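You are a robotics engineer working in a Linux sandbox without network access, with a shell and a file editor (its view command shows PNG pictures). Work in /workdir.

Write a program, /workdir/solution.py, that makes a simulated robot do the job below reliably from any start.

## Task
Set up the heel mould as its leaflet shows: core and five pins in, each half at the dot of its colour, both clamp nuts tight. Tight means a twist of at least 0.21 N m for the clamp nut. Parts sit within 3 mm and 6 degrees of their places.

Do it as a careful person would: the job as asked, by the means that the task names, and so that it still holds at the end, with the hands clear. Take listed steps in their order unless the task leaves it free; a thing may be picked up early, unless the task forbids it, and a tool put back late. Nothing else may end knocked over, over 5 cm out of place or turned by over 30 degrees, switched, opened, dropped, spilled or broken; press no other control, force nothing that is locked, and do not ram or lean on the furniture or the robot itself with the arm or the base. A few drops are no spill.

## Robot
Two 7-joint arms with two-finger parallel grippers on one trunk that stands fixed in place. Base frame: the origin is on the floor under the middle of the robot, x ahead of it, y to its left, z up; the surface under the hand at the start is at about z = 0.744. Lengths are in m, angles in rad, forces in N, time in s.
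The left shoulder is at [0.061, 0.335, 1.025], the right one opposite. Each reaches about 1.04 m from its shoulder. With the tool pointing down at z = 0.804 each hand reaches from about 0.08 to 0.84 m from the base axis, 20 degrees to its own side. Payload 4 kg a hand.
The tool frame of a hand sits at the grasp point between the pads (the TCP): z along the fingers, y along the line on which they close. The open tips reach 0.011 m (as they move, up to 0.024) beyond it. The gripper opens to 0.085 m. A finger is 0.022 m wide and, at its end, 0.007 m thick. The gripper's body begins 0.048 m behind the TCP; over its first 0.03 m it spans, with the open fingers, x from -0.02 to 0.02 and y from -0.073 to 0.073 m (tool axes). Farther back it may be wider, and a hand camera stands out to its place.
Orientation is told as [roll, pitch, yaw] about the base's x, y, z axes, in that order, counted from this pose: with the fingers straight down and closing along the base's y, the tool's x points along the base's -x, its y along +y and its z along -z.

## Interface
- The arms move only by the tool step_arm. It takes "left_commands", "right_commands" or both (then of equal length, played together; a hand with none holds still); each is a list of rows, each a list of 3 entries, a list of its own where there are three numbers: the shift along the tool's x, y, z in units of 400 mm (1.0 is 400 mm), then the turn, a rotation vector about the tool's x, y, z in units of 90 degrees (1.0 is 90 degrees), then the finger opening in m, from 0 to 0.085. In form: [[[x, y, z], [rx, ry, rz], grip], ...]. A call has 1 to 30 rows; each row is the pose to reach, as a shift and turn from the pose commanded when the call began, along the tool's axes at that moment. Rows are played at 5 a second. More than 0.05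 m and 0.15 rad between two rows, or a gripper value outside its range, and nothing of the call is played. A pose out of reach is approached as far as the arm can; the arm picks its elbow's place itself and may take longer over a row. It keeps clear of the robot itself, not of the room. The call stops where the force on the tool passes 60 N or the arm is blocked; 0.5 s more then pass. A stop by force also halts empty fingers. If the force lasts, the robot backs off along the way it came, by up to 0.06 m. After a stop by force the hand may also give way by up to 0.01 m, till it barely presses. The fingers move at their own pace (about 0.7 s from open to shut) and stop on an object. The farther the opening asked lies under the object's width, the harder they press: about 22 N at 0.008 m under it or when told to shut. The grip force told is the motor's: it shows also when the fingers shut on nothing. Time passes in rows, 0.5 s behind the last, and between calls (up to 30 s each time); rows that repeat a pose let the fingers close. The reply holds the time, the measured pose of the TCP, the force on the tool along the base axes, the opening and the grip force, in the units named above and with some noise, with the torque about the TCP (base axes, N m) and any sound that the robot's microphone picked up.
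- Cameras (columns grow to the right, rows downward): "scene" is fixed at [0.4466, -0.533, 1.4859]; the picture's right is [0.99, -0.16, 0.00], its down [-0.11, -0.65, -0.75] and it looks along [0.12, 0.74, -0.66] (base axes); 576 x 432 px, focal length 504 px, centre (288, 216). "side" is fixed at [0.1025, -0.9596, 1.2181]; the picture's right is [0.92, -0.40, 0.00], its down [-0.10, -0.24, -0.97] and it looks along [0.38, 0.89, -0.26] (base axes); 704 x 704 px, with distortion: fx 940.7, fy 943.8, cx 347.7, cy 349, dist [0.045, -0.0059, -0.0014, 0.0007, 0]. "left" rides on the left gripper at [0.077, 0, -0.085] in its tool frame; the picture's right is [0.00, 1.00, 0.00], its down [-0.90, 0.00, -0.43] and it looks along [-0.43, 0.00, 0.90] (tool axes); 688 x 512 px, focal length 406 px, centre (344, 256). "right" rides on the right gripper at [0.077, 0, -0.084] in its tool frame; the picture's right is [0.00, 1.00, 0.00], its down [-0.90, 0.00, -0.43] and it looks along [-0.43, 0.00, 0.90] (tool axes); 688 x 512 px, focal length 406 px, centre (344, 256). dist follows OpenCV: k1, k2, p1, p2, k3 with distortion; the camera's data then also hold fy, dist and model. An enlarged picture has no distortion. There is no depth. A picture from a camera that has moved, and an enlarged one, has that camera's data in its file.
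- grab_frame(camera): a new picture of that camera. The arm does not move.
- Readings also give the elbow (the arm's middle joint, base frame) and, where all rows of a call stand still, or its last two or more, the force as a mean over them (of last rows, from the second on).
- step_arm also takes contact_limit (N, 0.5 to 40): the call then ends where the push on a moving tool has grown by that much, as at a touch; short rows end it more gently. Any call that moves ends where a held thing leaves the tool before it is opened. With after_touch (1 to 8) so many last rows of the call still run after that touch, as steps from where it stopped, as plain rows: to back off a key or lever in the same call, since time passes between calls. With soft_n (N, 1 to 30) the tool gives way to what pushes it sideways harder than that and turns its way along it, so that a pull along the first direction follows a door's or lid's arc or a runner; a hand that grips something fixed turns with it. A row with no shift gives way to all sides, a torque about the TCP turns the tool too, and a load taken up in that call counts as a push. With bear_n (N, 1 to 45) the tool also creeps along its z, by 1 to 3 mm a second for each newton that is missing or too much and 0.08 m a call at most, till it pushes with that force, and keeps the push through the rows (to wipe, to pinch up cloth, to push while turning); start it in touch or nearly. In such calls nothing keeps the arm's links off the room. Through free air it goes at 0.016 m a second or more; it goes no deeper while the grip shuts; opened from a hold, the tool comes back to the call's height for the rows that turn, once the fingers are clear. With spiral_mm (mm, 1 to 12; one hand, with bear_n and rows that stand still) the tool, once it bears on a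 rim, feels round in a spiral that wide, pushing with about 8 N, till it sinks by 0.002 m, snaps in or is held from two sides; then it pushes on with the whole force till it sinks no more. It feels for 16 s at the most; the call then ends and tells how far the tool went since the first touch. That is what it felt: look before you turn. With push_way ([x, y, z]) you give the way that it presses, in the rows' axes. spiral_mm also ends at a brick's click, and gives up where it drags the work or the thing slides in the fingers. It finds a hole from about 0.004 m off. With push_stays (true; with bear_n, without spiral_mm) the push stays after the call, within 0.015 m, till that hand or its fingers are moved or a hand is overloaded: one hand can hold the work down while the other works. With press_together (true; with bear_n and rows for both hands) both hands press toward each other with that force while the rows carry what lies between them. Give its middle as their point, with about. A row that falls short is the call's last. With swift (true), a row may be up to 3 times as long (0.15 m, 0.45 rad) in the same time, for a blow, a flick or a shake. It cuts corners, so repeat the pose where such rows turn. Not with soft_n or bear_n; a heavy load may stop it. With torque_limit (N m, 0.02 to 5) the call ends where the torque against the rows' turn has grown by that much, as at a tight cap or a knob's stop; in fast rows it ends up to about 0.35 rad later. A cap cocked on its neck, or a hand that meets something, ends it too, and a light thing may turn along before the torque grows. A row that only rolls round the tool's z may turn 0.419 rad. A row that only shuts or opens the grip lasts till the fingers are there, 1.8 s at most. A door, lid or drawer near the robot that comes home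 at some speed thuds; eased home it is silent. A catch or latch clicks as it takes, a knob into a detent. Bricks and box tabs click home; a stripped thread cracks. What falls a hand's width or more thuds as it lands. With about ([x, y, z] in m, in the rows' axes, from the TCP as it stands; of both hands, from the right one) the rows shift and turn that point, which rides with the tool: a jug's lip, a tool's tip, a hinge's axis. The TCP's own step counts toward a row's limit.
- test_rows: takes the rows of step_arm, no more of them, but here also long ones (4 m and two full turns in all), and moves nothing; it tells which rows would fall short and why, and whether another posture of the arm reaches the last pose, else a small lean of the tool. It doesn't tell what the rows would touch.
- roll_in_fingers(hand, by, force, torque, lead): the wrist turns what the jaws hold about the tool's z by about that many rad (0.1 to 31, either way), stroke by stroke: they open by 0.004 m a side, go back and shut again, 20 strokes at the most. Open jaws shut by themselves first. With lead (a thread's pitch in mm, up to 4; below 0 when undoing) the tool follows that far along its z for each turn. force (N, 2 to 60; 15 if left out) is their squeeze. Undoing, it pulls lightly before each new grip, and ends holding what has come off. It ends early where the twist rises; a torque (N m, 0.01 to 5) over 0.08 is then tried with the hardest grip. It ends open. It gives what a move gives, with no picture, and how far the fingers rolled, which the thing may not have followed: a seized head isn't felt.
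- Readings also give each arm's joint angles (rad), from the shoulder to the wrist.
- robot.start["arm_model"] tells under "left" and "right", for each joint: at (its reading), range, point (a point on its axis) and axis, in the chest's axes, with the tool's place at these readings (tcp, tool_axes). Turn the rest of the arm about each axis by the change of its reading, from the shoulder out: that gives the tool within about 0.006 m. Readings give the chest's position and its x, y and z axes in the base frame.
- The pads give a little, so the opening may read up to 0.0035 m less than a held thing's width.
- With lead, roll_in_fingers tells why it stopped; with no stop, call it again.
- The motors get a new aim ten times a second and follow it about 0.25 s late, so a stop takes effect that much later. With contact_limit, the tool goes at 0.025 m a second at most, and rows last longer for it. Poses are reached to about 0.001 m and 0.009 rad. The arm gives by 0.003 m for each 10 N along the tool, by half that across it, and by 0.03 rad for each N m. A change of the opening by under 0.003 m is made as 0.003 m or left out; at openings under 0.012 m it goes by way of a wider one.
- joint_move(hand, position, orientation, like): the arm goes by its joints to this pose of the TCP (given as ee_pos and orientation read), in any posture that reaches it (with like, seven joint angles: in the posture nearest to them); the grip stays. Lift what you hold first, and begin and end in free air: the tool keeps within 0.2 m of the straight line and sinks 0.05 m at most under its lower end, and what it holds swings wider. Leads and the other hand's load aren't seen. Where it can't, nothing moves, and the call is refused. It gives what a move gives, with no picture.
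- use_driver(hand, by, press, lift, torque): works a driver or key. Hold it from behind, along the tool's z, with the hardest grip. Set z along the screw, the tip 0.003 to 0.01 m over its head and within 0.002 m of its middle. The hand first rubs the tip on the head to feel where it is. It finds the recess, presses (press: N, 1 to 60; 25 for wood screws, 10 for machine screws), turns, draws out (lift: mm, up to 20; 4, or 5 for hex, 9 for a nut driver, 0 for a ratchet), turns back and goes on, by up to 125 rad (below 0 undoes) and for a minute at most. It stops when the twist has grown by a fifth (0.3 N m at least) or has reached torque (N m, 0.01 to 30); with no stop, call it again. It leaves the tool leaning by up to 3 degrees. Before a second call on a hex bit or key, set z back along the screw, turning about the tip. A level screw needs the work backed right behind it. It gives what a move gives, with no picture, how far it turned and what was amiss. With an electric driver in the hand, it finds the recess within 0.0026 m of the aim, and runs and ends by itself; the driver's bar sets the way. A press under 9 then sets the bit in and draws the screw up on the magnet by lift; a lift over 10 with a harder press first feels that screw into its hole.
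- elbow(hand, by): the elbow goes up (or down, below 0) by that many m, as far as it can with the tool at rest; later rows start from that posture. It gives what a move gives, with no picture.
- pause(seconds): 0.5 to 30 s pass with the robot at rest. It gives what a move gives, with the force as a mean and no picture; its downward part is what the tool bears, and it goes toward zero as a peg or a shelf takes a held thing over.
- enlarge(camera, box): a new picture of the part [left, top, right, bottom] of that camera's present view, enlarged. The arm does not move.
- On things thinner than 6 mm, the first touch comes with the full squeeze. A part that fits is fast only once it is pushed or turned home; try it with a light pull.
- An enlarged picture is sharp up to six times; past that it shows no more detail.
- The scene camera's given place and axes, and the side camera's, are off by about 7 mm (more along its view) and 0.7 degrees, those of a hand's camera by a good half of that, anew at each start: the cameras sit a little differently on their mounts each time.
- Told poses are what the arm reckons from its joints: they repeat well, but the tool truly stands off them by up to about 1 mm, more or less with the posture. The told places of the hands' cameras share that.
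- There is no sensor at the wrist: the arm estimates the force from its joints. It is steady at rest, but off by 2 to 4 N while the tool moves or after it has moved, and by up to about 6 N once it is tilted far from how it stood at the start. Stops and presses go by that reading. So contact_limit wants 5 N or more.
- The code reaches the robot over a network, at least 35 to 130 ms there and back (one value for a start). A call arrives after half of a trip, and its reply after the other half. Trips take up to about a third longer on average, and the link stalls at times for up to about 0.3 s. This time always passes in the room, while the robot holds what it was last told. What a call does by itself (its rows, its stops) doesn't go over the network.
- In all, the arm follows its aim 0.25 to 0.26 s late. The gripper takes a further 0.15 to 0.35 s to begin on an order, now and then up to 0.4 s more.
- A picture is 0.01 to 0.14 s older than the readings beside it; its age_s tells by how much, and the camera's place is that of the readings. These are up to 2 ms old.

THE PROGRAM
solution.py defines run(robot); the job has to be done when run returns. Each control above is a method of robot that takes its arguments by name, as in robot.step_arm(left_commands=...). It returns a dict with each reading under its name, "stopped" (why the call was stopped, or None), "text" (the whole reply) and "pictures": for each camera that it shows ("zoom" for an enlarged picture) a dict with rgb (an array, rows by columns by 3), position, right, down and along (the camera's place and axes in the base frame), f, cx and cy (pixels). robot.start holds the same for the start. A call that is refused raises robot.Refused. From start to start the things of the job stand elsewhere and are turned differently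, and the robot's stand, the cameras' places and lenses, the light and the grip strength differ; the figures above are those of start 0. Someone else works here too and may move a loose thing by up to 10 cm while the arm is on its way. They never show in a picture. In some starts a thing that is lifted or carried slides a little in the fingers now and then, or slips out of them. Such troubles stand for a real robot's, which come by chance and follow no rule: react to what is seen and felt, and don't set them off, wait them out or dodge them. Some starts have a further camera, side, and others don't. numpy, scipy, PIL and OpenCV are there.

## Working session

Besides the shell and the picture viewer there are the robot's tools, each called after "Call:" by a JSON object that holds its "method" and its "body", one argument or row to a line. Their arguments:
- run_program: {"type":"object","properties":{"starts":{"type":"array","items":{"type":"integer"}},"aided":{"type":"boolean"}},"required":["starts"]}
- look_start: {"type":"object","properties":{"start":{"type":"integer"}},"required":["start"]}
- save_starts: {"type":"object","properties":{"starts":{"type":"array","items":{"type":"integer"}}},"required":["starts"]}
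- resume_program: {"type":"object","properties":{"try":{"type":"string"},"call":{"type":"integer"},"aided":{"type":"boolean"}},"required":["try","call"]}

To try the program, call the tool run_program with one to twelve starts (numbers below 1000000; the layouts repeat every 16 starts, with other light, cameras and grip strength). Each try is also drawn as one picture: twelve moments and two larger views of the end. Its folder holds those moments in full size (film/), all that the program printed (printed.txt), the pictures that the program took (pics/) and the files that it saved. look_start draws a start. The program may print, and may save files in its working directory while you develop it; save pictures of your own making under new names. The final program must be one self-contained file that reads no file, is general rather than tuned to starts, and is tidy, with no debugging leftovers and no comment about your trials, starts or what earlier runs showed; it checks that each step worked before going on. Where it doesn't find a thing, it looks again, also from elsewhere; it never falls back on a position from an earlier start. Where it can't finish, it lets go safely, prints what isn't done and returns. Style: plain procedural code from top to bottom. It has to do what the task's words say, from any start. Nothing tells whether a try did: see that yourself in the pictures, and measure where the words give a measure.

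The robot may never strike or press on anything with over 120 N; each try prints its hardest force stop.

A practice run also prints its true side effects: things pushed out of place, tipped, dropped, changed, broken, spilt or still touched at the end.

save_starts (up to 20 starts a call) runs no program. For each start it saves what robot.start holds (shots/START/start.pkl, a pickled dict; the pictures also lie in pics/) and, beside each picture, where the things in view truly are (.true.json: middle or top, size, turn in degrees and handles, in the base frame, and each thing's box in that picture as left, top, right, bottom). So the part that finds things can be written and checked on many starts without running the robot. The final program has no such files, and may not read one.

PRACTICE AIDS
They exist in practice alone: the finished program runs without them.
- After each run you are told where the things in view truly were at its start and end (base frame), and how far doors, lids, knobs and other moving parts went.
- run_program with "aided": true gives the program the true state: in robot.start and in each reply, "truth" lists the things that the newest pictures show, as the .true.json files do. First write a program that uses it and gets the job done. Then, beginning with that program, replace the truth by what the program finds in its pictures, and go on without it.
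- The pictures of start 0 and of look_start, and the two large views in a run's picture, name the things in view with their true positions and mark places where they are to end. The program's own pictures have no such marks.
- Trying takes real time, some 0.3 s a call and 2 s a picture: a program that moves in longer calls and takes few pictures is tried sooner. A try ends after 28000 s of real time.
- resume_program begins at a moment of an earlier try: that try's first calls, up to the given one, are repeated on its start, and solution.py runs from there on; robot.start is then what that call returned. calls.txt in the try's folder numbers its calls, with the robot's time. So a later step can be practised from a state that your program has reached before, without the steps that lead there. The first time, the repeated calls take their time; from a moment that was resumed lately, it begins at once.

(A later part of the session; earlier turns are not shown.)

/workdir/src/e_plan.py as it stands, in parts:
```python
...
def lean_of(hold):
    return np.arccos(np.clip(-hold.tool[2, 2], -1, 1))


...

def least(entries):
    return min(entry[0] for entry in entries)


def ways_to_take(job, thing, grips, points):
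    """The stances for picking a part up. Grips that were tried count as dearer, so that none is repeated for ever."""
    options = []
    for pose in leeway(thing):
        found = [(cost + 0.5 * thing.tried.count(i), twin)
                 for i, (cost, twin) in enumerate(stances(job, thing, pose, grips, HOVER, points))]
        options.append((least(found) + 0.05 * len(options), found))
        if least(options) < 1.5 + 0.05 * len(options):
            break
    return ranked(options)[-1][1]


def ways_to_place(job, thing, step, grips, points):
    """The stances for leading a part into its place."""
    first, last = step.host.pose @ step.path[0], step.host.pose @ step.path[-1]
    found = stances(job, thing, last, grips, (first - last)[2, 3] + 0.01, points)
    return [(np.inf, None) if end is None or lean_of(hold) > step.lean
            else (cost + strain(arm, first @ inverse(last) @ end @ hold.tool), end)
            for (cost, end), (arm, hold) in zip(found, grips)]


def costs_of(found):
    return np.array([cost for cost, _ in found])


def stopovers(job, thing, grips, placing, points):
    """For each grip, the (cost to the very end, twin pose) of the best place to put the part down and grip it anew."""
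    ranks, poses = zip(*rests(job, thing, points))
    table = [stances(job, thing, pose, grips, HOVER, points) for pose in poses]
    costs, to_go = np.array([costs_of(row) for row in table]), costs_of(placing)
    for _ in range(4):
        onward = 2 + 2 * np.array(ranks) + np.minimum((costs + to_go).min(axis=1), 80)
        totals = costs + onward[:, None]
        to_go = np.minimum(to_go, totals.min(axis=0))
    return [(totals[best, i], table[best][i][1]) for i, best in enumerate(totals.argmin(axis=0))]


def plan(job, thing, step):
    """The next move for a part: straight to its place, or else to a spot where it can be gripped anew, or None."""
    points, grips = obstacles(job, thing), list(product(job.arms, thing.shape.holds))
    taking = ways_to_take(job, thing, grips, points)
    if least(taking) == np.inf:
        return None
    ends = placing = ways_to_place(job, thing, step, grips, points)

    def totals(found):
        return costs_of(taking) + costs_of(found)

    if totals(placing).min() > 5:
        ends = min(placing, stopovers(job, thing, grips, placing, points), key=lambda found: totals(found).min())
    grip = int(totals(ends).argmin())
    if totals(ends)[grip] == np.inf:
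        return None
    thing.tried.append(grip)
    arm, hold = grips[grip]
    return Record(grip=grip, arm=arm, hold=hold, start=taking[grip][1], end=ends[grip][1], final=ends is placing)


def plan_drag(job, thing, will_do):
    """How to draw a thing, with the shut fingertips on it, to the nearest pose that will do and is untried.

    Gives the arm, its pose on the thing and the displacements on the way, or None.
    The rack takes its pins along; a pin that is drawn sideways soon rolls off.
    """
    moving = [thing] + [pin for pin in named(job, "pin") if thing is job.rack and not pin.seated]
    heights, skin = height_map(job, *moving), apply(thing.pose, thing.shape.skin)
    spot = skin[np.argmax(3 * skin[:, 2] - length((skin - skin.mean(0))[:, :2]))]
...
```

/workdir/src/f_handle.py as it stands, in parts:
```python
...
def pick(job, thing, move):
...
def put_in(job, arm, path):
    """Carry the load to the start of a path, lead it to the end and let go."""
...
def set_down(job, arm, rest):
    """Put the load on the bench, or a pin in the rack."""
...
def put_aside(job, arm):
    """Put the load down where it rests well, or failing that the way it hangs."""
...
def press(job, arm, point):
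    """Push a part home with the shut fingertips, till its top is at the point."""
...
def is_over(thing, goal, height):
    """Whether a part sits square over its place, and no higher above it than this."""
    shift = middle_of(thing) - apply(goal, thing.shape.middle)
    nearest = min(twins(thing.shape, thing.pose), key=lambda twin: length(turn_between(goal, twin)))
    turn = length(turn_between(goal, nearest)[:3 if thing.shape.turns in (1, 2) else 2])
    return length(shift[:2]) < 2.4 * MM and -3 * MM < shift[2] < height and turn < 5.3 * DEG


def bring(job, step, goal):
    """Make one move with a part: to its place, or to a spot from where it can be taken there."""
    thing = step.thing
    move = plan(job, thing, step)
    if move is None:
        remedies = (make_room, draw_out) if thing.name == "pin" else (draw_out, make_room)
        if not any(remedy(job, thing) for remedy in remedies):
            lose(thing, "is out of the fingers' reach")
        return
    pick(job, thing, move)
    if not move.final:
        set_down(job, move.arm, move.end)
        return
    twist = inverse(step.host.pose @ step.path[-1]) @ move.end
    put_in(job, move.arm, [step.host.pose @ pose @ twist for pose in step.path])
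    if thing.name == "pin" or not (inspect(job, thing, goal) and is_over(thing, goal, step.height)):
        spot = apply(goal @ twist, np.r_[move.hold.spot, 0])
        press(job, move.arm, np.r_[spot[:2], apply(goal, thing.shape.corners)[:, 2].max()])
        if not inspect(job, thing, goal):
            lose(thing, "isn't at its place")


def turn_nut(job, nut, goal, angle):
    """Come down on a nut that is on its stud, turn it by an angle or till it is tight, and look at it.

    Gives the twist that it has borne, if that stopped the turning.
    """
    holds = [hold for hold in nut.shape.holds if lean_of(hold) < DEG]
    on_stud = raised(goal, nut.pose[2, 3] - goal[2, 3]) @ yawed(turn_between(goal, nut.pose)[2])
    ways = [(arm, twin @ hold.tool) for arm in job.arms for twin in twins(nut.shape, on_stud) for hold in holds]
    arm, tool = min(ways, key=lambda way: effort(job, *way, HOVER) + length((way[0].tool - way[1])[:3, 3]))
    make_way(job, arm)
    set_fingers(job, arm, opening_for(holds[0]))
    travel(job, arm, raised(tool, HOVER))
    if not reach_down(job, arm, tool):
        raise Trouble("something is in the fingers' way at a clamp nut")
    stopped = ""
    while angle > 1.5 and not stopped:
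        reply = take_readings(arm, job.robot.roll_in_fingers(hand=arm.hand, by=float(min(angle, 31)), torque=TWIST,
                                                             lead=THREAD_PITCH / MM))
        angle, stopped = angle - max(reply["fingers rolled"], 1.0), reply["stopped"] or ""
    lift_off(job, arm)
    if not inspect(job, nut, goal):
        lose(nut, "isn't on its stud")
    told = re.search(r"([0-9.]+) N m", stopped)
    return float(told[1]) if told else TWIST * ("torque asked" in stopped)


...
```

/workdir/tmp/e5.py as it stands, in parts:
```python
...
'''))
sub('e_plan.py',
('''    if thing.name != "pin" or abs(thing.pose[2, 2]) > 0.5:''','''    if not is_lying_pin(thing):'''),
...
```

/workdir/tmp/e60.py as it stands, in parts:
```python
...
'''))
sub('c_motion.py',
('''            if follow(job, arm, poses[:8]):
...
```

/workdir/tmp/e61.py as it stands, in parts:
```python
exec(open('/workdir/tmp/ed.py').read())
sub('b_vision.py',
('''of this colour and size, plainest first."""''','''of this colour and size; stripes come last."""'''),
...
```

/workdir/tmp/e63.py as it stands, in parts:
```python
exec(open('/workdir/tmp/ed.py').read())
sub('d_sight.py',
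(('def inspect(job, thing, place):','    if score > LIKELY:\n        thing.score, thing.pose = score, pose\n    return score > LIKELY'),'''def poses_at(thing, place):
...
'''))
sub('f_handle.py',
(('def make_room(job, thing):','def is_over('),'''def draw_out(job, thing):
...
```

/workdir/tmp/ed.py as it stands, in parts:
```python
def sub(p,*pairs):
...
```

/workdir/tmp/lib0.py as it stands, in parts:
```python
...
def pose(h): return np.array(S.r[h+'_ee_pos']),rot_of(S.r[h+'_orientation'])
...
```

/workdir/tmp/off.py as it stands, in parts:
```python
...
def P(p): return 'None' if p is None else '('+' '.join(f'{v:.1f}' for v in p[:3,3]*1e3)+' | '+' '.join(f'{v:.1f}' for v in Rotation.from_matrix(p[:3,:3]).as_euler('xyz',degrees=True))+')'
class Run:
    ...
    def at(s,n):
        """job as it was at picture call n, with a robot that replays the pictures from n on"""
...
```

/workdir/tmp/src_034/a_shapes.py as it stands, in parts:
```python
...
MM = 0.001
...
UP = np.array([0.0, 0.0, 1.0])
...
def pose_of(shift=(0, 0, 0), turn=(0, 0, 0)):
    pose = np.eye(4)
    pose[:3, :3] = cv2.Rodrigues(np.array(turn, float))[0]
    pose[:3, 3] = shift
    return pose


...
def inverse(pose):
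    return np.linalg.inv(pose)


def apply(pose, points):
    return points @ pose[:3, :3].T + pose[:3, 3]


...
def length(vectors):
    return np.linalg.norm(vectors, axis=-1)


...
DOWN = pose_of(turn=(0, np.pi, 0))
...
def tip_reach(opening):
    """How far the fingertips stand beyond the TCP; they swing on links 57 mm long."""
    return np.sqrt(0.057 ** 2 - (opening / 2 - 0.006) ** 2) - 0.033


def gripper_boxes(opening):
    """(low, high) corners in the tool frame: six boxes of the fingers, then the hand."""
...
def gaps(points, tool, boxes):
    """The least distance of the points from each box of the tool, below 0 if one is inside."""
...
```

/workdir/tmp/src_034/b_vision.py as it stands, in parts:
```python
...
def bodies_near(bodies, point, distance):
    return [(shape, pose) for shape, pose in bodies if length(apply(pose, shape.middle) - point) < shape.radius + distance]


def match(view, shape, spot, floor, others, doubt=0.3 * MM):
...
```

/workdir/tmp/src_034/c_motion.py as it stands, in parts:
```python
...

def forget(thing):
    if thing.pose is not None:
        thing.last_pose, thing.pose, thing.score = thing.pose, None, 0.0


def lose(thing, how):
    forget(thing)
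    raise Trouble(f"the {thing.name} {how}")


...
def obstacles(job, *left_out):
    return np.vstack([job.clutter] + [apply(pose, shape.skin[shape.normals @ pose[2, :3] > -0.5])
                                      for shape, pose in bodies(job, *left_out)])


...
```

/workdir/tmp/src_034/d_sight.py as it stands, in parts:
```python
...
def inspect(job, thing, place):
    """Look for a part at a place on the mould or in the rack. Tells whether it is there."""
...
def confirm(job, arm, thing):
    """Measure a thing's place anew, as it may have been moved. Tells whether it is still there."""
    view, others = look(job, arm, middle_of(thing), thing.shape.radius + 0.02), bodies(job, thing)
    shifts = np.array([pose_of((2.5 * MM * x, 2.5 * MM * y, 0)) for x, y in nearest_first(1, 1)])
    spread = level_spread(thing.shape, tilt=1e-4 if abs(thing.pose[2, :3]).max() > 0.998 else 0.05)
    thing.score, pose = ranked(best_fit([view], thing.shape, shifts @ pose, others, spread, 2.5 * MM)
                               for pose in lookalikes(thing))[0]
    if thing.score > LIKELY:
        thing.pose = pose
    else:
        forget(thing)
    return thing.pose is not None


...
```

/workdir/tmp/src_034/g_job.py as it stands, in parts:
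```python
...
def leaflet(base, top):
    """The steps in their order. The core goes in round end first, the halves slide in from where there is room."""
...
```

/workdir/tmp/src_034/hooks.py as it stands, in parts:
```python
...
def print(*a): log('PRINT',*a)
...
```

View /workdir/tmp/a.png

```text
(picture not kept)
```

```bash
cd /workdir && cat src/a_shapes.py
```

```text
"""Set up the heel mould: core, five pins, chase frame, two halves, top plate, bush, two nuts.

Things are found by fitting their edges to pictures from the hand cameras. Poses are 4 x 4
matrices in the robot's base frame, in metres; drawings of the parts are in millimetres.
"""
import re
from itertools import product
from types import SimpleNamespace as Record

import cv2
import numpy as np
from scipy.interpolate import interp1d
from scipy.optimize import least_squares
from scipy.spatial import ConvexHull, cKDTree
from scipy.spatial.transform import Rotation

MM = 0.001
DEG = np.pi / 180
HANDS = ("left", "right")
UP = np.array([0.0, 0.0, 1.0])


# ---------------------------------------------------------------- poses

def pose_of(shift=(0, 0, 0), turn=(0, 0, 0)):
    pose = np.eye(4)
    pose[:3, :3] = cv2.Rodrigues(np.array(turn, float))[0]
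    pose[:3, 3] = shift
    return pose


def yawed(angle):
    return pose_of(turn=(0, 0, angle))


def shifted(pose, shift):
    return pose_of(shift) @ pose


def raised(pose, height):
    return shifted(pose, height * UP)


def turned(pose, point, angle):
    """A pose turned about the vertical through a point."""
    return pose_of(point, angle * UP) @ shifted(pose, -point)


def pointing(place, way):
    """A pose at a place, with its z along a unit vector."""
    return pose_of(place) @ yawed(np.arctan2(way[1], way[0])) @ pose_of(turn=(0, np.arccos(way[2]), 0))


def inverse(pose):
    return np.linalg.inv(pose)


def apply(pose, points):
    return points @ pose[:3, :3].T + pose[:3, 3]


def turn_between(a, b):
    """Rotation vector, in the axes of pose a, that turns a into b."""
    return Rotation.from_matrix(a[:3, :3].T @ b[:3, :3]).as_rotvec()


def length(vectors):
    return np.linalg.norm(vectors, axis=-1)


def unit(vectors):
    return vectors / (length(vectors)[..., None] + 1e-12)


DOWN = pose_of(turn=(0, np.pi, 0))
BELOW = pose_of()
SIDEWAYS = pose_of(turn=(np.pi / 2, 0, 0))
ACROSS = yawed(np.pi / 2)


# ---------------------------------------------------------------- the gripper's shape

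def solid_of(corners):
    planes = np.unique(ConvexHull(corners).equations.round(6), axis=0)
    return Record(corners=corners, planes=planes)


def tip_reach(opening):
    """How far the fingertips stand beyond the TCP; they swing on links 57 mm long."""
    return np.sqrt(0.057 ** 2 - (opening / 2 - 0.006) ** 2) - 0.033


def gripper_boxes(opening):
    """(low, high) corners in the tool frame: six boxes of the fingers, then the hand."""
    gap, tip = opening / 2 / MM, tip_reach(opening) / MM
    finger = [((-11, gap, tip - 38), (11, gap + 7, tip)),
              ((-8, gap + 7, tip - 38), (8, gap + 14, tip - 6)),
              ((-17, max(gap - 12, min(gap, 6)), -50), (17, min(gap + 42, 76), tip - 38))]
    other = [((x0, -y1, z0), (x1, -y0, z1)) for (x0, y0, z0), (x1, y1, z1) in finger]
    hand = [((-20, -74, -100), (20, 74, -48)), ((-40, -40, -300), (40, 40, -98)),
            ((35, -15, -125), (92, 15, -83)), ((35, -15, -125), (100, 15, -98)),
            ((-56, -15, -123), (-30, 15, -83)), ((30, -49, -175), (83, 49, -138))]
    return MM * np.array(finger + other + hand)


def fingers_shape(opening):
    """What the fingers hide in a picture: pad, back and links, as outlines from the fingertip's inner edge."""
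    inner = max(-12, min(0, 6 - opening / 2 / MM))
    pieces = [(11.8, [(-0.5, 0.8), (7.8, 0.8), (7.8, -38), (-0.5, -38)]),
              (8.5, [(7, -5), (10, -5), (15, -11), (15, -38), (7, -38)]),
              (18, [(inner, -37), (24, -37), (40, -62), (inner, -62)])]
    solids = [solid_of(MM * np.array([(x, side * y, z) for x in (-width, width) for y, z in outline])
                       + (0, side * opening / 2, tip_reach(opening))) for width, outline in pieces for side in (-1, 1)]
    return Record(solids=solids, middle=np.zeros(3), radius=0.1)


def box_corners(boxes):
    picks = np.array([(i, j, k) for i in (0, 1) for j in (0, 1) for k in (0, 1)])
    return boxes[:, picks, (0, 1, 2)]


def gaps(points, tool, boxes):
    """The least distance of the points from each box of the tool, below 0 if one is inside."""
    local = (points - tool[:3, 3]) @ tool[:3, :3]
    result = np.full(len(boxes), 0.02)
    local = local[((local > boxes[:, 0].min(0) - 0.02) & (local < boxes[:, 1].max(0) + 0.02)).all(axis=1)]
    for i, (low, high) in enumerate(boxes):
        level = local[(local[:, 2] > low[2] - 0.02) & (local[:, 2] < high[2] + 0.02)]
        if len(level):
            result[i] = min(0.02, np.maximum(low - level, level - high).max(axis=1).min())
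    return result


def lowest(tool, boxes):
    return apply(tool, box_corners(boxes))[..., 2].min()


# ---------------------------------------------------------------- drawings of the parts
# The mould's frame: origin on top of the base plate, x towards the pocket's round end,
# y towards the blue dot. Every other part has its origin on its underside.

PLATE_HEIGHT = 22.2 * MM
PIN_HOLES = [(-20.3, 17.6), (-20.3, -17.6), (22.0, 0.0), (11.5, 16.3), (11.5, -16.3)]
STUDS = [(65.0, 0.0), (-65.0, 0.0)]
RACK_HOLES = [(32.0 * i, 0.0) for i in range(-2, 3)]


def circle(radius, x=0.0, y=0.0, corners=24):
    angles = np.arange(corners) * 2 * np.pi / corners
    return np.c_[x + radius * np.cos(angles), y + radius * np.sin(angles)]


def mirrored(half):
    return np.array(list(half) + [(x, -y) for x, y in half[::-1] if y], float)


def slab(x, y, cut_x=0.0, cut_y=0.0):
    corners = [(x, y - cut_y), (x - cut_x, y), (cut_x - x, y), (-x, y - cut_y)]
    return mirrored(list(dict.fromkeys(corners)))


def line(outline, z, pitch=4.0):
    """Points along a closed outline, each with its direction."""
    rows = []
    for a, b in zip(outline, np.roll(outline, -1, axis=0)):
        count = max(1, int(length(b - a) / pitch))
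        rows += [[*(a + (b - a) * (i + 0.5) / count), z, *unit(b - a), 0] for i in range(count)]
    return np.array(rows)


def rim(radius, z, x=0.0, y=0.0):
    return line(circle(radius * 1.008, x, y), z)[::1 if radius > 8 else 2]


def skin_of(outline, low, high):
    """Points on the faces of a convex prism, each with its outward normal."""
    pitch = min(3.0, np.ptp(outline, axis=0).min() / 3)
    border = line(outline, 0, 3.0)
    outward = np.c_[border[:, 4], -border[:, 3], border[:, 5]]
    outward *= np.sign(((border[:, :2] - outline.mean(0)) * outward[:, :2]).sum(1))[:, None]
    rows = [np.c_[border[:, :3] + z * UP, outward]
            for z in np.linspace(low, high, int((high - low) / 5) + 2)]
    xs, ys = (np.arange(a + pitch / 2, b, pitch) for a, b in zip(outline.min(0), outline.max(0)))
    contour = outline.astype(np.float32)
    inner = [(x, y) for x in xs for y in ys if cv2.pointPolygonTest(contour, (x, y), True) > 0.5]
    rows += [np.array([(x, y, z, 0, 0, way) for x, y in inner]) for z, way in ((low, -1), (high, 1))]
    return np.vstack(rows)


def holds_at(x, y, level, width, leans=(0, 6, 12, 20, 30), side=DOWN, flips=(0, 180), aside=None):
    """Grips from one side of the part, leaning either way and with the hand flipped about its own axis.

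    The fingertips' leading corner comes down to the level, so far aside of (x, y).
    """
    holds = []
    for flip, lean in product(flips, sorted({way * lean for lean in leans for way in (-1, 1)})):
        corner = -np.copysign(MM, lean)
        offset = aside or np.interp(abs(lean), (0, 10, 20, 30, 45, 60, 90), (11, 8, 5, 4, 4, -1, -7))
        tool = (pose_of(MM * np.array([x, y, level])) @ side @ pose_of((corner * offset, 0, 0), (0, lean * DEG, 0))
                @ pose_of((-corner * 11, 0, -tip_reach(width * MM))) @ yawed(flip * DEG))
        holds.append(Record(tool=tool, width=width * MM, spot=(x * MM, y * MM)))
    return holds


def shape_of(colour, prisms, lines, anchor, posts=(), dots=(), underside=(), turns=1, reversible=False,
             tilts=((0, 0),), tumbles=(), holds=()):
    """A part's model.

    prisms: convex (outline, low, high). lines: its edges. posts: upright cylinders or corners
    (x, y, radius, low, high). anchor: (point, colour, radius) of a patch that is easy to spot.
    dots: (point, colour). underside: the edges to go by when it is upside down. turns: its
    symmetry about z, 0 if round. reversible: the same upside down. tilts: turns about x and y at
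    which it may be laid out. tumbles: those at which it may also rest after a fall, the handiest
    first. holds: the ways to grip it.
    """
    prisms = [(np.array(outline, float), low, high) for outline, low, high in prisms]
    solids = [solid_of(MM * np.array([(x, y, z) for x, y in outline for z in (low, high)]))
              for outline, low, high in prisms]
    corners = np.vstack([solid.corners for solid in solids])
    middle = (corners.min(0) + corners.max(0)) / 2
    skin = np.vstack([skin_of(*prism) for prism in prisms])
    edges, underside = (np.vstack(rows) * (MM, MM, MM, 1, 1, 1) for rows in (lines, underside or lines))
    return Record(colour=colour, solids=solids, corners=corners, middle=middle,
                  radius=length(corners - middle).max(), skin=MM * skin[:, :3], normals=skin[:, 3:],
                  edges=edges, underside=underside, posts=MM * np.array(posts),
                  anchor=(MM * np.array(anchor[0]), anchor[1], MM * anchor[2]),
                  dots=[(MM * np.array(point), shade) for point, shade in dots],
                  turns=turns, reversible=reversible, tilts=tilts, tumbles=tumbles,
                  holds=[hold for hold in holds
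                         if gaps(MM * skin[:, :3], hold.tool, gripper_boxes(hold.width + 5 * MM)).min() > 0])


def base_shape():
    outline = slab(105, 75, 8, 8)
    bolts = [(circle(6, x, y, 6), 0, 4) for x in (-92, 92) for y in (-61, 61)]
    studs = [(circle(radius, x, y, 12), low, high) for x, y in STUDS
             for radius, low, high in ((5.6, 0, 24), (4.1, 24, 54))]
    return shape_of(
        "grey", [(slab(106, 76, 8, 8), -22, -1), (outline, -1, 0)] + bolts + studs,
        [line(outline, 0, 8), rim(4, 0, 0, 64), rim(4, 0, 0, -64)]
        + [rim(3.4, 0, x, y) for x, y in PIN_HOLES] + [rim(2.9, 54, x, y) for x, y in STUDS],
        ((0, -64, 0), "red", 4), dots=[((0, -64, 0), "red"), ((0, 64, 0), "blue")])


def core_shape():
    outline = mirrored([(-21.3, 11.85), (-1.0, 12.7), (5.4, 11.75), (10.1, 9.05), (13.15, 4.85), (14.15, 0)])
    face = mirrored([(-19.25, 10.75), (-1.3, 11.5), (4.35, 10.65), (8.5, 8.2), (11.2, 4.4), (12.1, 0)])
    return shape_of(
        "brass", [(outline, 1.75, 24.25), (face, 0, 26)],
        [line(face, 26, 2), line(outline, 24.25, 2), line(outline, 1.75, 2)],
        ((-3.5, 0, 15), "brass", 15), posts=[(-21.3, y, 0, 2, 24) for y in (-11.85, 11.85)] + [(1.5, 0, 12.6, 2, 24)],
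        reversible=True, tumbles=[(90, 0), (0, -90)],
        holds=holds_at(-3, 0, 14, 25.4) + holds_at(-3, 0, 6, 25.4, (45, 90))
        + holds_at(-3.6, 0, 8, 35.4, (0, 12, 30, 45, 90), ACROSS @ DOWN)
        + holds_at(-3.6, -5, 13, 26, (0, 20, 90), SIDEWAYS))


def pin_shape():
    """A pin that lies is gripped no deeper than it is thick: across its middle or an end, or from end to end."""
    holds = holds_at(0, 0, 21, 4, flips=[0])
    for lean in (45, 60):
        down, aside = 22 * np.sin(lean * DEG), 22 * np.cos(lean * DEG) - 1.4
        holds += holds_at(0, 0, 26 - down, 4, [lean], flips=[0], aside=aside)
    for aside in (0, -8, 8, -15, 15):
        holds += holds_at(aside, -1.4, 15, 30, [0], SIDEWAYS)
        holds += holds_at(0, -1.4, 15 + aside, 4, (0, 14, 28) if abs(aside) < 10 else [0], SIDEWAYS @ ACROSS)
    for aside in (4, -1):
        holds += holds_at(0, -1.4, 15, 30, (7, 14), SIDEWAYS, aside=aside)
    return shape_of(
        "grey", [(circle(2, corners=12), 0.7, 29.3), (circle(1.3, corners=12), 0, 30)],
        [rim(1.3, 0), line(circle(2), 0.7), rim(2, 29.3), rim(1.3, 30)],
        ((0, 0, 15), "grey", 8), posts=[(0, 0, 2, 1, 29)], turns=0, tilts=[(0, 90)], holds=holds)


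def frame_shape():
    outline = slab(82.1, 51.8, 30.1, 21.8)
    end = mirrored([(82.1, 30), (52, 51.8), (43.6, 51.8)])
    bar = np.array([(-43.6, 40.6), (43.6, 40.6), (43.6, 51.8), (-43.6, 51.8)])
    return shape_of(
        "blue", [(piece * side, 0, 13) for piece in (end, bar) for side in (-1, 1)],
        [line(outline, 13, 5), line(outline, 0, 8), line(slab(43.6, 40.6), 0, 6)]
        + [rim(5.9, 13, x, y) for x, y in STUDS],
        ((0, 0, 10), "blue", 90), turns=2,
        holds=holds_at(0, 46.2, 2, 11.2, leans=(0, 6, 12, 20)))


def half_shape(colour, side):
    arc = [(4.5 + 25.4 * np.sin(a), 25.4 * np.cos(a)) for a in np.linspace(0, np.pi / 2, 7)]
    cavity = [(-30.2, 23.6)] + arc
    outline = [(-30.2, 0)] + cavity + [(42.8, 0), (42.8, 39.7), (-42.8, 39.7), (-42.8, 0)]
    pieces = [[a, b, (b[0], 39.7), (a[0], 39.7)] for a, b in zip(cavity[:4], cavity[1:5])]
    pieces += [[a, b, (42.8, b[1]), (42.8, a[1])] for a, b in zip(cavity[4:], cavity[5:])]
    pieces += [[cavity[4], (42.8, cavity[4][1]), (42.8, 39.7), (cavity[4][0], 39.7)],
               [(-42.8, 0), (-30.2, 0), (-30.2, 39.7), (-42.8, 39.7)]]
    outline = np.array(outline) * (1, side)
    dot, back, leg = (0, 32.6 * side, 26), (-4.4, 32.3 * side), (-36.5, 10 * side)
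    holds = (holds_at(*back, 15.5, 15) + holds_at(-36.5, 7 * side, 8, 12.6, side=ACROSS @ DOWN)
             + holds_at(*back, 4, 15, [45]) + holds_at(*back, 22, 15, (0, 45), BELOW)
             + holds_at(*leg, 4, 12.6, [45], ACROSS @ DOWN) + holds_at(*leg, 22, 12.6, [45], ACROSS @ BELOW))
    for x, y, lean, way in ((0, 20, 0, 1), (0, 20, 45, 1), (-32, 20, 90, 1), (32, 20, 90, 1), (0, 36, 0, -1)):
        holds += holds_at(x, y * side, 13, 26, [lean], yawed(np.arccos(way * side)) @ SIDEWAYS)
    return shape_of(
        "grey", [(np.array(piece) * (1, side), 0, 26) for piece in pieces],
        [line(outline, 26, 3), line(outline, 0, 9), rim(4, 26, *dot[:2])],
        (dot, colour, 4), dots=[(dot, colour)], underside=[line(outline, 0, 3), line(outline, 26, 9)],
        posts=[(x, y, 0, 2, 26) for x, y in outline if abs(y) in (0, 39.7)],
        tumbles=[(-90 * side, 0), (0, 90), (0, -90), (0, 180), (90 * side, 0)],
        holds=holds)


def top_shape():
    outline = slab(82.1, 29.1, 10.1, 10.1)
    return shape_of(
        "grey", [(outline, 0, 14)],
        [line(outline, 14), line(outline, 0, 12), rim(7.4, 14)] + [rim(5.75, 14, x, y) for x, y in STUDS],
        ((0, 0, 14), "grey", 52), turns=2, holds=holds_at(0, 0, 2.5, 58.2, leans=(0, 6, 12, 20)))


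def bush_shape():
    return shape_of(
        "brass", [(circle(4.2), 0, 0.9), (circle(6), 0.9, 13.5), (circle(13), 13.5, 24.7), (circle(12.1), 24.7, 25.6)],
        [rim(4.2, 0), rim(6, 13.5), rim(13, 13.5), rim(13, 24.7), rim(12.1, 25.6), rim(5.6, 25.6)],
        ((0, 0, 16), "brass", 13), posts=[(0, 0, 6, 1.2, 13.5), (0, 0, 13, 13.5, 24.7)],
        turns=0, tilts=((0, 0), (0, 61), (0, 90), (0, 180)),
        holds=holds_at(0, 0, 15, 26, (0, 10, 20, 30, 45, 60, 90), flips=[0])
        + holds_at(0, 0, 24, 26, (0, 20, 45), BELOW, flips=[0]))


def nut_shape():
    angles = np.arange(56) * 2 * np.pi / 56
    outline = circle(1, corners=56) * (14.02 + 1.05 * np.cos(7 * angles))[:, None]
    return shape_of(
        "red", [(circle(8.8, corners=12), 0, 6), (circle(14.6), 6, 18)],
        [line(outline, 18), line(outline, 6)[::2], rim(4.32, 18), rim(8.8, 0), rim(4.5, 0)],
        ((0, 0, 13), "red", 14), turns=7,
        posts=[(0, 0, 8.8, 0, 6)] + [(x, y, 3.4, 6, 18) for x, y in circle(11.7, corners=7)],
        tumbles=[*circle(90, corners=35)[:5], *circle(45, corners=21)[:3], (0, 180)],
        holds=holds_at(0, 0, 6, 29.4, (0, 6, 12, 20, 30, 90)) + holds_at(0, 0, 6, 29.4, [90], ACROSS @ DOWN)
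        + holds_at(0, 0, 3, 29.4, [45], ACROSS @ DOWN) + holds_at(0, 0, 17, 29.4, (0, 45), ACROSS @ BELOW))


def rack_shape():
    return shape_of(
        "wood", [(slab(80, 15), 0, 16)],
        [line(slab(80, 15), 16), line(slab(80, 15), 0, 8)] + [rim(3.25, 16, x, y) for x, y in RACK_HOLES],
        ((0, 0, 12), "wood", 55), turns=2)


def stand_shape():
    return shape_of(
        "wood", [(slab(20, 20), 0, 20)], [line(slab(20, 20), 20), line(slab(20, 20), 0, 8), rim(7, 20)],
        ((0, 0, 12), "wood", 22), turns=4)


SHAPES = {"base plate": base_shape(), "pin rack": rack_shape(), "chase frame": frame_shape(),
          "red half": half_shape("red", -1), "blue half": half_shape("blue", 1),
          "top plate": top_shape(), "bush stand": stand_shape(), "clamp nut": nut_shape(),
          "sprue bush": bush_shape(), "core": core_shape(), "pin": pin_shape()}


def tumbled(shape):
    """The model of a part that may have fallen: it can rest in more ways, and its dot may be out of sight."""
    anchor = (shape.skin.mean(0), shape.colour, 0.65 * shape.radius) if shape.dots else shape.anchor
    return Record(**{**vars(shape), "tilts": [*shape.tilts, *shape.tumbles], "anchor": anchor})


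def resting(shape, tilt, yaw):
    """Pose of a part that rests on the plane z = 0 with its middle over the origin."""
    pose = yawed(yaw) @ pose_of(turn=np.r_[tilt, 0] * DEG)
    return shifted(pose, -np.r_[apply(pose, shape.middle)[:2], apply(pose, shape.corners)[:, 2].min()])


def yaws_of(shape, tilt, step):
    """Angles about the vertical, a step apart, at which a part that rests at this tilt looks different."""
    turns = shape.turns if length(tilt) % 180 == 0 else 1
    return np.arange(0, 2 * np.pi / turns, step) if turns else [0]


def twins(shape, pose):
    """The poses in which a part looks and fits the same."""
    count = shape.turns or 24
    flip = pose_of(2 * shape.middle * UP, (np.pi, 0, 0))
    sides = [pose, pose @ flip] if shape.reversible else [pose]
    return [side @ yawed(2 * np.pi * i / count) for side in sides for i in range(count)]
```

```bash
cd /workdir && cat > tmp/e1.py <<'EOF'
exec(open('/workdir/tmp/ed.py').read())
sub('a_shapes.py',
('''spot=(x * MM, y * MM)))''','''spot=(x * MM, y * MM), risk=0.0))'''))
sub('b_vision.py',
('''    return [(shape, pose) for shape, pose in bodies if length(apply(pose, shape.middle) - point) < shape.radius + distance]
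''','''    return [(shape, pose) for shape, pose in bodies
            if length(apply(pose, shape.middle) - point) < shape.radius + distance]
'''))
sub('e_plan.py',
('''def least(entries):''','''def makeshift_holds(thing):
    """More grips for a part that lies askew: on the usual faces, but from straight above and at several depths."""
    shape, holds = thing.shape, []
    if thing.name == "pin" or not is_askew(thing):
        return holds
    for hold in {hold.width: hold for hold in shape.holds}.values():
        x, _, z = -(thing.pose @ hold.tool)[2, :3]
        upright = hold.tool @ pose_of(turn=(0, np.arctan2(x, z), 0))
        skin = apply(inverse(upright), shape.skin)
        for aside, depth, flip in product(range(-12, 13, 6), (18, 13, 8), (0, np.pi)):
            x = skin[:, 0].mean() + aside * MM
            strip = skin[abs(skin[:, 0] - x) < 4 * MM]
            top = max(strip[abs(side * strip[:, 1] - hold.width / 2) < MM, 2].min(initial=1) for side in (-1, 1))
            tool = upright @ pose_of((x, 0, top + depth * MM - tip_reach(hold.width)), flip * UP)
            if top < 1 and gaps(shape.skin, tool, gripper_boxes(hold.width + 5 * MM)).min() > 0:
                holds.append(Record(tool=tool, width=hold.width, spot=hold.spot, risk=6 + (abs(aside) - 2 * depth) / 9))
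    return holds


def least(entries):'''),
('''        found = [(cost + 0.5 * thing.tried.count(i), twin)
''','''        found = [(cost + grips[i][1].risk + 0.5 * thing.tried.count(i), twin)
'''),
(('''def plan(job, thing, step):''','''def plan_drag('''),'''def plan(job, thing, step):
    """The next move for a part: straight to its place, or else to a spot where it can be gripped anew.

    The move has no end if the part can only be put down as it hangs. Gives None if it can't be gripped.
    """
    points = obstacles(job, thing)
    grips = [(arm, hold) for hold in thing.shape.holds + makeshift_holds(thing) for arm in job.arms]
    taking = ways_to_take(job, thing, grips, points)
    if least(taking) == np.inf:
        return None
    ends = placing = ways_to_place(job, thing, step, grips, points)

    def totals(found):
        return costs_of(taking) + np.minimum(costs_of(found), 200)

    if totals(placing).min() > 5:
        ends = min(placing, stopovers(job, thing, grips, placing, points), key=lambda found: totals(found).min())
    grip = int(totals(ends).argmin())
    thing.tried.append(grip)
    arm, hold = grips[grip]
    return Record(grip=grip, arm=arm, hold=hold, start=taking[grip][1], end=ends[grip][1], final=ends is placing)


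'''),
('''    return [(np.inf, None) if end is None or lean_of(hold) > step.lean
''','''    return [(np.inf, None) if end is None or hold.risk or lean_of(hold) > step.lean
'''),
('''    costs, to_go = np.array([costs_of(row) for row in table]), costs_of(placing)
    for _ in range(4):
        onward = 2 + 2 * np.array(ranks) + np.minimum((costs + to_go).min(axis=1), 80)
''','''    costs, to_go = np.array([costs_of(row) for row in table]), costs_of(placing)
    usual = [not hold.risk for _, hold in grips]
    for _ in range(4):
        onward = 2 + 2 * np.array(ranks) + np.minimum((costs + to_go)[:, usual].min(axis=1), 80)
'''))
sub('c_motion.py',
('''def forget(thing):''','''def is_askew(thing):
    return abs(thing.pose[2, :3]).max() < 0.998


def forget(thing):'''))
sub('d_sight.py',
('''tilt=1e-4 if abs(thing.pose[2, :3]).max() > 0.998 else 0.05)''','''tilt=0.05 if is_askew(thing) else 1e-4)'''))
sub('f_handle.py',
(('''def bring(job, step, goal):''','''def turn_nut('''),'''def install(job, step, move, goal):
    """Put the held part in its place, push it home if need be, and see that it sits there."""
    thing, twist = step.thing, inverse(step.host.pose @ step.path[-1]) @ move.end
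    put_in(job, move.arm, [step.host.pose @ pose @ twist for pose in step.path])
    if thing.name == "pin" or not (inspect(job, thing, goal) and is_over(thing, goal, step.height)):
        spot = apply(goal @ twist, np.r_[move.hold.spot, 0])
        press(job, move.arm, np.r_[spot[:2], apply(goal, thing.shape.corners)[:, 2].max()])
        if not inspect(job, thing, goal):
            lose(thing, "isn't at its place")


def bring(job, step, goal):
    """Make one move with a part: to its place, or to a spot from where it can be taken there."""
    thing = step.thing
    move = plan(job, thing, step)
    if move is None:
        remedies = (make_room, draw_out) if thing.name == "pin" else (draw_out, make_room)
        if not any(remedy(job, thing) for remedy in remedies):
            lose(thing, "is out of the fingers' reach")
        return
    pick(job, thing, move)
    if move.end is None:
        put_aside(job, move.arm)
    elif move.final:
        install(job, step, move, goal)
    else:
        set_down(job, move.arm, move.end)


'''))
EOF
python3 tmp/e1.py && python3 build.py && cat tmp/off.py && cat src/drops.py src/lab.py; python3 -c "import mujoco" ; python3 -c "import pybullet"
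```

```text
2123 lines
import glob,pickle,sys,os,time
import warnings; warnings.filterwarnings("ignore")
exec(''.join(open(f).read() for f in sorted(glob.glob('/workdir/src/[a-g]_*.py'))))
np.set_printoptions(precision=3,suppress=True,linewidth=200)
def P(p): return 'None' if p is None else '('+' '.join(f'{v:.1f}' for v in p[:3,3]*1e3)+' | '+' '.join(f'{v:.1f}' for v in Rotation.from_matrix(p[:3,:3]).as_euler('xyz',degrees=True))+')'
class Run:
    def __init__(s,run,start):
        s.d=f'/workdir/runs/{run:03d}_start{start}'; s.C=pickle.load(open(s.d+'/calls.pkl','rb'))
        j=s.job=pickle.load(open(s.d+'/job.pkl','rb'))
        T=[]
        for n,p,sc in j.things:
            t=thing_of(n); t.pose=p; t.score=sc; T.append(t)
        j.things=T; j.base=T[0]
        s.frames=[i for i,c in enumerate(s.C) if c[0]=='grab_frame']; s.zooms=[i for i,c in enumerate(s.C) if c[0]=='enlarge']
    def rgb(s,n): return cv2.imread(s.files()[sorted(s.frames+s.zooms).index(n)])[...,::-1]
    def view(s,n):
        name,kw,r=s.C[n]; h=kw['camera']; pic=dict(list(r['pictures'].values())[0]); pic['rgb']=s.rgb(n)
        w=[c[2][h+'_grip_width'] for c in s.C[:n] if isinstance(c[2],dict) and h+'_grip_width' in c[2]][-1]
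        return view_of(pic,s.job.arms[HANDS.index(h)],w)
    def files(s): return sorted([f for f in glob.glob(s.d+'/pics/*.png') if '/000_' not in f],key=lambda f:int(os.path.basename(f).split('_')[0]))
    def at(s,n):
        """job as it was at picture call n, with a robot that replays the pictures from n on"""
        T,A,s.truth=pickle.load(open(s.d+'/states.pkl','rb'))[n]; j=s.job
        j.things=[Record(**{**vars(thing_of(t['name'])),**t}) for t in T]; j.base=j.things[0]; j.rack=s.thing('pin rack')
        j.arms=[Record(**{**a,'load':a['load'] and j.things[a['load']]}) for a in A]
        seq=iter([k for k in sorted(s.frames+s.zooms) if k>=n])
        def nxt(**kw):
            k=next(seq); return {'pictures':{c:{**list(s.C[k][2]['pictures'].values())[0],'rgb':s.rgb(k)} for c in('zoom','left','right')}}
        j.robot=Record(grab_frame=nxt,enlarge=nxt); return j
    def thing(s,n): return [t for t in s.job.things if t.name==n][0]
COL=dict(bench=(0,60,0),brass=(0,220,255),grey=(160,160,160),wood=(40,90,150),red=(0,0,255),blue=(255,80,0))
def maskim(v):
    im=np.zeros(v.image.shape,np.uint8)
    for c,k in COL.items(): im[mask_of(v,c)]=k
    return im
def draw(v,bods=(),col=(255,0,255),im=None):
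    im=v.image[...,::-1].astype(np.uint8).copy() if im is None else im
    for sh,p in bods:
        for x,y in visible_edges(v,sh,p,[b for b in bods if b[1] is not p])[1]: cv2.circle(im,(int(x*8),int(y*8)),8,col,-1,cv2.LINE_AA,3)
    return im
def mont(ims,cols,s=1,name='/workdir/tmp/a.png'):
    ims=[cv2.resize(i,(int(688*s),int(512*s)),interpolation=cv2.INTER_AREA) for i in ims]
    while len(ims)%cols: ims.append(ims[0]*0)
    cv2.imwrite(name,np.vstack([np.hstack(ims[i:i+cols]) for i in range(0,len(ims),cols)]))
def crop(v,pt,rad,im=None,txt=''):
    im=draw(v,[]) if im is None else im; c=project(v,np.array(pt)); k=256/(rad/pixel_size(v,np.array(pt)))
    o=cv2.warpAffine(im,np.array([[k,0,344-k*c[0]],[0,k,256-k*c[1]]]),(688,512),flags=cv2.INTER_CUBIC); cv2.putText(o,str(txt),(5,35),0,1.2,(0,255,255),2); return o
_follow=follow
DBG.dropped=[]; DBG.rng=None
def follow(job,arm,poses,pace=0.045,**o):
    if DBG.rng is None: DBG.rng=np.random.default_rng(int(job.robot.start['pictures']['left']['rgb'].sum()))
    t=arm.load
    if t is not None and not any(t is d for d in DBG.dropped) and any(k in t.name for k in DROPS) and (pace==0.008 and DBG.rng.random()<0.15 or pace==0.045 and len(poses)>3):
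        DBG.dropped.append(t); k=int(DBG.rng.integers(0,min(4,len(poses)-2))) if len(poses)>3 else 1
        _follow(job,arm,poses[:k]); unload(arm); arm.opening=min(0.085,arm.gripped+0.006)
        _follow(job,arm,poses[k:min(k+5,len(poses)-1)] or [arm.aim]*3); log(' DROP',t.name,k,len(poses),P(inverse(job.base.pose)@t.pose))
        t.pose=held_pose(arm); lose(t,'was dropped')
    return _follow(job,arm,poses,pace,**o)
def persist(job,task,*d):
    lost=0
    if task is fit_part and DROPS[-1] and not any(not t.seated for t in job.things if t.name.endswith(DROPS[-1])): return False
    for _ in range(16):
        try:
            empty_hands(job)
            if task(job,*d): return True
        except (Trouble, job.robot.Refused) as e:
            if 'was dropped' not in str(e): print(e)
            lost+='nowhere' in str(e) or 'reach' in str(e)
            if lost: break
    if task is fit_part:
        t=d[0].thing; t.seated=True; log('PRINT GAVE UP',t.name,[(np.round(apply(inverse(job.base.pose),np.array(x['centre']))*1e3).tolist(),x['tilt']) for x in DBG.truth.get(TN.get(t.name,t.name),[])])
        return t.name in('pin','sprue bush')
    return False
def clamp(job,steps): return True
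def run_down(*a): pass
def run(robot):
    d='/workdir/runs/030_start5/'; j=pickle.load(open(d+'job.pkl','rb')); S=pickle.load(open(d+'states.pkl','rb'))
    T,A,_=S[max(k for k in S if k<=864)]
    job=Record(robot=robot,floor=j.floor,clutter=j.clutter,room=j.room,things=[Record(**{**vars(thing_of(t['name'])),**t}) for t in T],arms=[Record(**{**a,'load':None}) for a in A])
    job.base,job.rack=named(job,'base plate')+named(job,'pin rack'); steps=leaflet(job.base,*named(job,'top plate'))
    pin=next(t for t in named(job,'pin') if not t.seated and t.pose is None); pin.tried=[]
    trace_pin(job,pin,np.array([.663,-.083,.7322]),np.array([0.07,-1.,0]))
    for _ in range(3):
        try: bring(job,Record(**{**vars(steps[4]),'thing':pin}),job.base.pose@steps[4].goal)
        except Trouble as e: print(e)
        if pin.pose is None: breakTraceback (most recent call last):
  File "<string>", line 1, in <module>
    import pybullet
ModuleNotFoundError: No module named 'pybullet'
```

```bash
cd /workdir && python3 -c "import mujoco; print(mujoco.__version__)"; export OMP_NUM_THREADS=1 OPENBLAS_NUM_THREADS=1; cat > tmp/t60.py <<'EOF'
exec(open('/workdir/tmp/off.py').read())
r=Run(35,42)
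for n,p,e in ((229,(596.9,-57.6,759.2),(-89.6,42.4,174.4)),(229,(594.4,-82.7,758.1),(89.2,51.6,172.9))):
    j=r.at(n); t=r.thing('core'); t.pose=pose_of(MM*np.array(p),Rotation.from_euler('xyz',e,degrees=True).as_rotvec())
    steps=leaflet(j.base,r.thing('top plate')); t0=time.time()
    H=makeshift_holds(t); print(len(H),sorted({(h.width,round(h.risk,1)) for h in H}))
    m=plan(j,t,steps[0]); print(m.arm.hand,m.hold.width,m.hold.risk,P(m.start@m.hold.tool@DOWN),P(m.end),m.end is not None and P(m.end@m.hold.tool@DOWN),m.final,time.time()-t0)
EOF
python3 tmp/t60.py
```

```text
3.10.0
90 [(0.0254, 2.0), (0.0254, 2.7), (0.0254, 3.1), (0.0254, 3.3), (0.0254, 3.8), (0.0254, 4.2), (0.0254, 4.4), (0.0254, 4.9), (0.0254, 5.6), (0.026000000000000002, 2.0), (0.026000000000000002, 2.7), (0.026000000000000002, 3.1), (0.026000000000000002, 3.3), (0.026000000000000002, 3.8), (0.026000000000000002, 4.2), (0.026000000000000002, 4.4), (0.026000000000000002, 4.9), (0.026000000000000002, 5.6), (0.0354, 2.0), (0.0354, 2.7), (0.0354, 3.1), (0.0354, 3.3), (0.0354, 3.8), (0.0354, 4.2), (0.0354, 4.4), (0.0354, 4.9), (0.0354, 5.6)]
left 0.026000000000000002 4.222222222222222 (600.0 -70.8 794.6 | 0.3 0.0 174.1) (332.0 33.4 744.7 | -90.0 0.0 -120.0) (356.8 50.4 767.9 | -0.0 -42.4 -120.0) False 4.97365927696228
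90 [(0.0254, 2.0), (0.0254, 2.7), (0.0254, 3.1), (0.0254, 3.3), (0.0254, 3.8), (0.0254, 4.2), (0.0254, 4.4), (0.0254, 4.9), (0.0254, 5.6), (0.026000000000000002, 2.0), (0.026000000000000002, 2.7), (0.026000000000000002, 3.1), (0.026000000000000002, 3.3), (0.026000000000000002, 3.8), (0.026000000000000002, 4.2), (0.026000000000000002, 4.4), (0.026000000000000002, 4.9), (0.026000000000000002, 5.6), (0.0354, 2.0), (0.0354, 2.7), (0.0354, 3.1), (0.0354, 3.3), (0.0354, 3.8), (0.0354, 4.2), (0.0354, 4.4), (0.0354, 4.9), (0.0354, 5.6)]
left 0.026000000000000002 4.222222222222222 (599.9 -70.6 794.6 | -0.5 -0.0 173.5) (354.5 20.4 744.7 | 90.0 0.0 -120.0) (358.7 53.8 764.1 | -0.0 -51.6 -120.0) False 4.582709550857544
```

```bash
cd /workdir && grep -h -B3 -E "slipped out" runs/0{2[0-9],31,33,35}_start*/log.txt 2>/dev/null | grep -c slipped; for d in runs/03{1,3,5}_start*; do [ -f $d/log.txt ] && grep -A1 "slipped out" $d/log.txt | grep SEEK | sed "s|^|$(basename $d) |"; done; for d in runs/03{1,3,5}_start*; do [ -f $d/log.txt ] && grep -B3 "slipped out" $d/log.txt | grep -E "picked|slipped|load" | awk '{printf "%s%s ",$2,($3=="PRINT"?"!":"")} END{print ""}' ; done
```

```text
40
031_start0 [329 486s]  SEEK blue half [608. 301.  31.]
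031_start16 [285 408s]  SEEK chase frame [680. -88.  96.]
031_start16 [381 566s]  SEEK sprue bush [702. 185. 102.]
031_start16 [480 730s]  SEEK sprue bush [734. 176.  55.]
031_start17 [197 293s]  SEEK pin [727. -88.  35.]
031_start19 [168 231s]  SEEK pin [773. 135.  36.]
031_start19 [338 434s]  SEEK chase frame [ 754. -154.  112.]
031_start19 [428 574s]  SEEK red half [678. 230.  30.]
031_start19 [501 694s]  SEEK sprue bush [555.  26.  95.]
031_start21 [396 614s]  SEEK top plate [679. 194. 129.]
033_start38 [143 218s]  SEEK core [555.  85.  97.]
033_start38 [389 613s]  SEEK pin [629. 106.  95.]
033_start38 [675 1101s]  SEEK blue half [664. 345.  31.]
033_start40 [373 532s]  SEEK top plate [720. 239.  96.]
033_start41 [238 343s]  SEEK pin [755. 148.  36.]
035_start35 [242 321s]  SEEK pin [762. 230.  35.]
035_start42 [144 214s]  SEEK core [595. -76.  98.]
035_start43 [181 233s]  SEEK core [399. -60.  96.]
035_start43 [294 396s]  SEEK pin [ 760. -129.   36.]
035_start43 [569 790s]  SEEK sprue bush [ 675. -259.   95.]
486s]! 
407s] 408s]! 564s] 566s]! 730s]! 
293s]! 
231s]! 433s] 434s]! 574s]! 692s] 694s]! 

611s] 614s]! 

212s] 218s]! 609s] 613s]! 1101s]! 

530s] 532s]! 
343s]! 







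321s]! 
206s] 214s]! 
232s] 233s]! 396s]! 788s] 790s]! 
```

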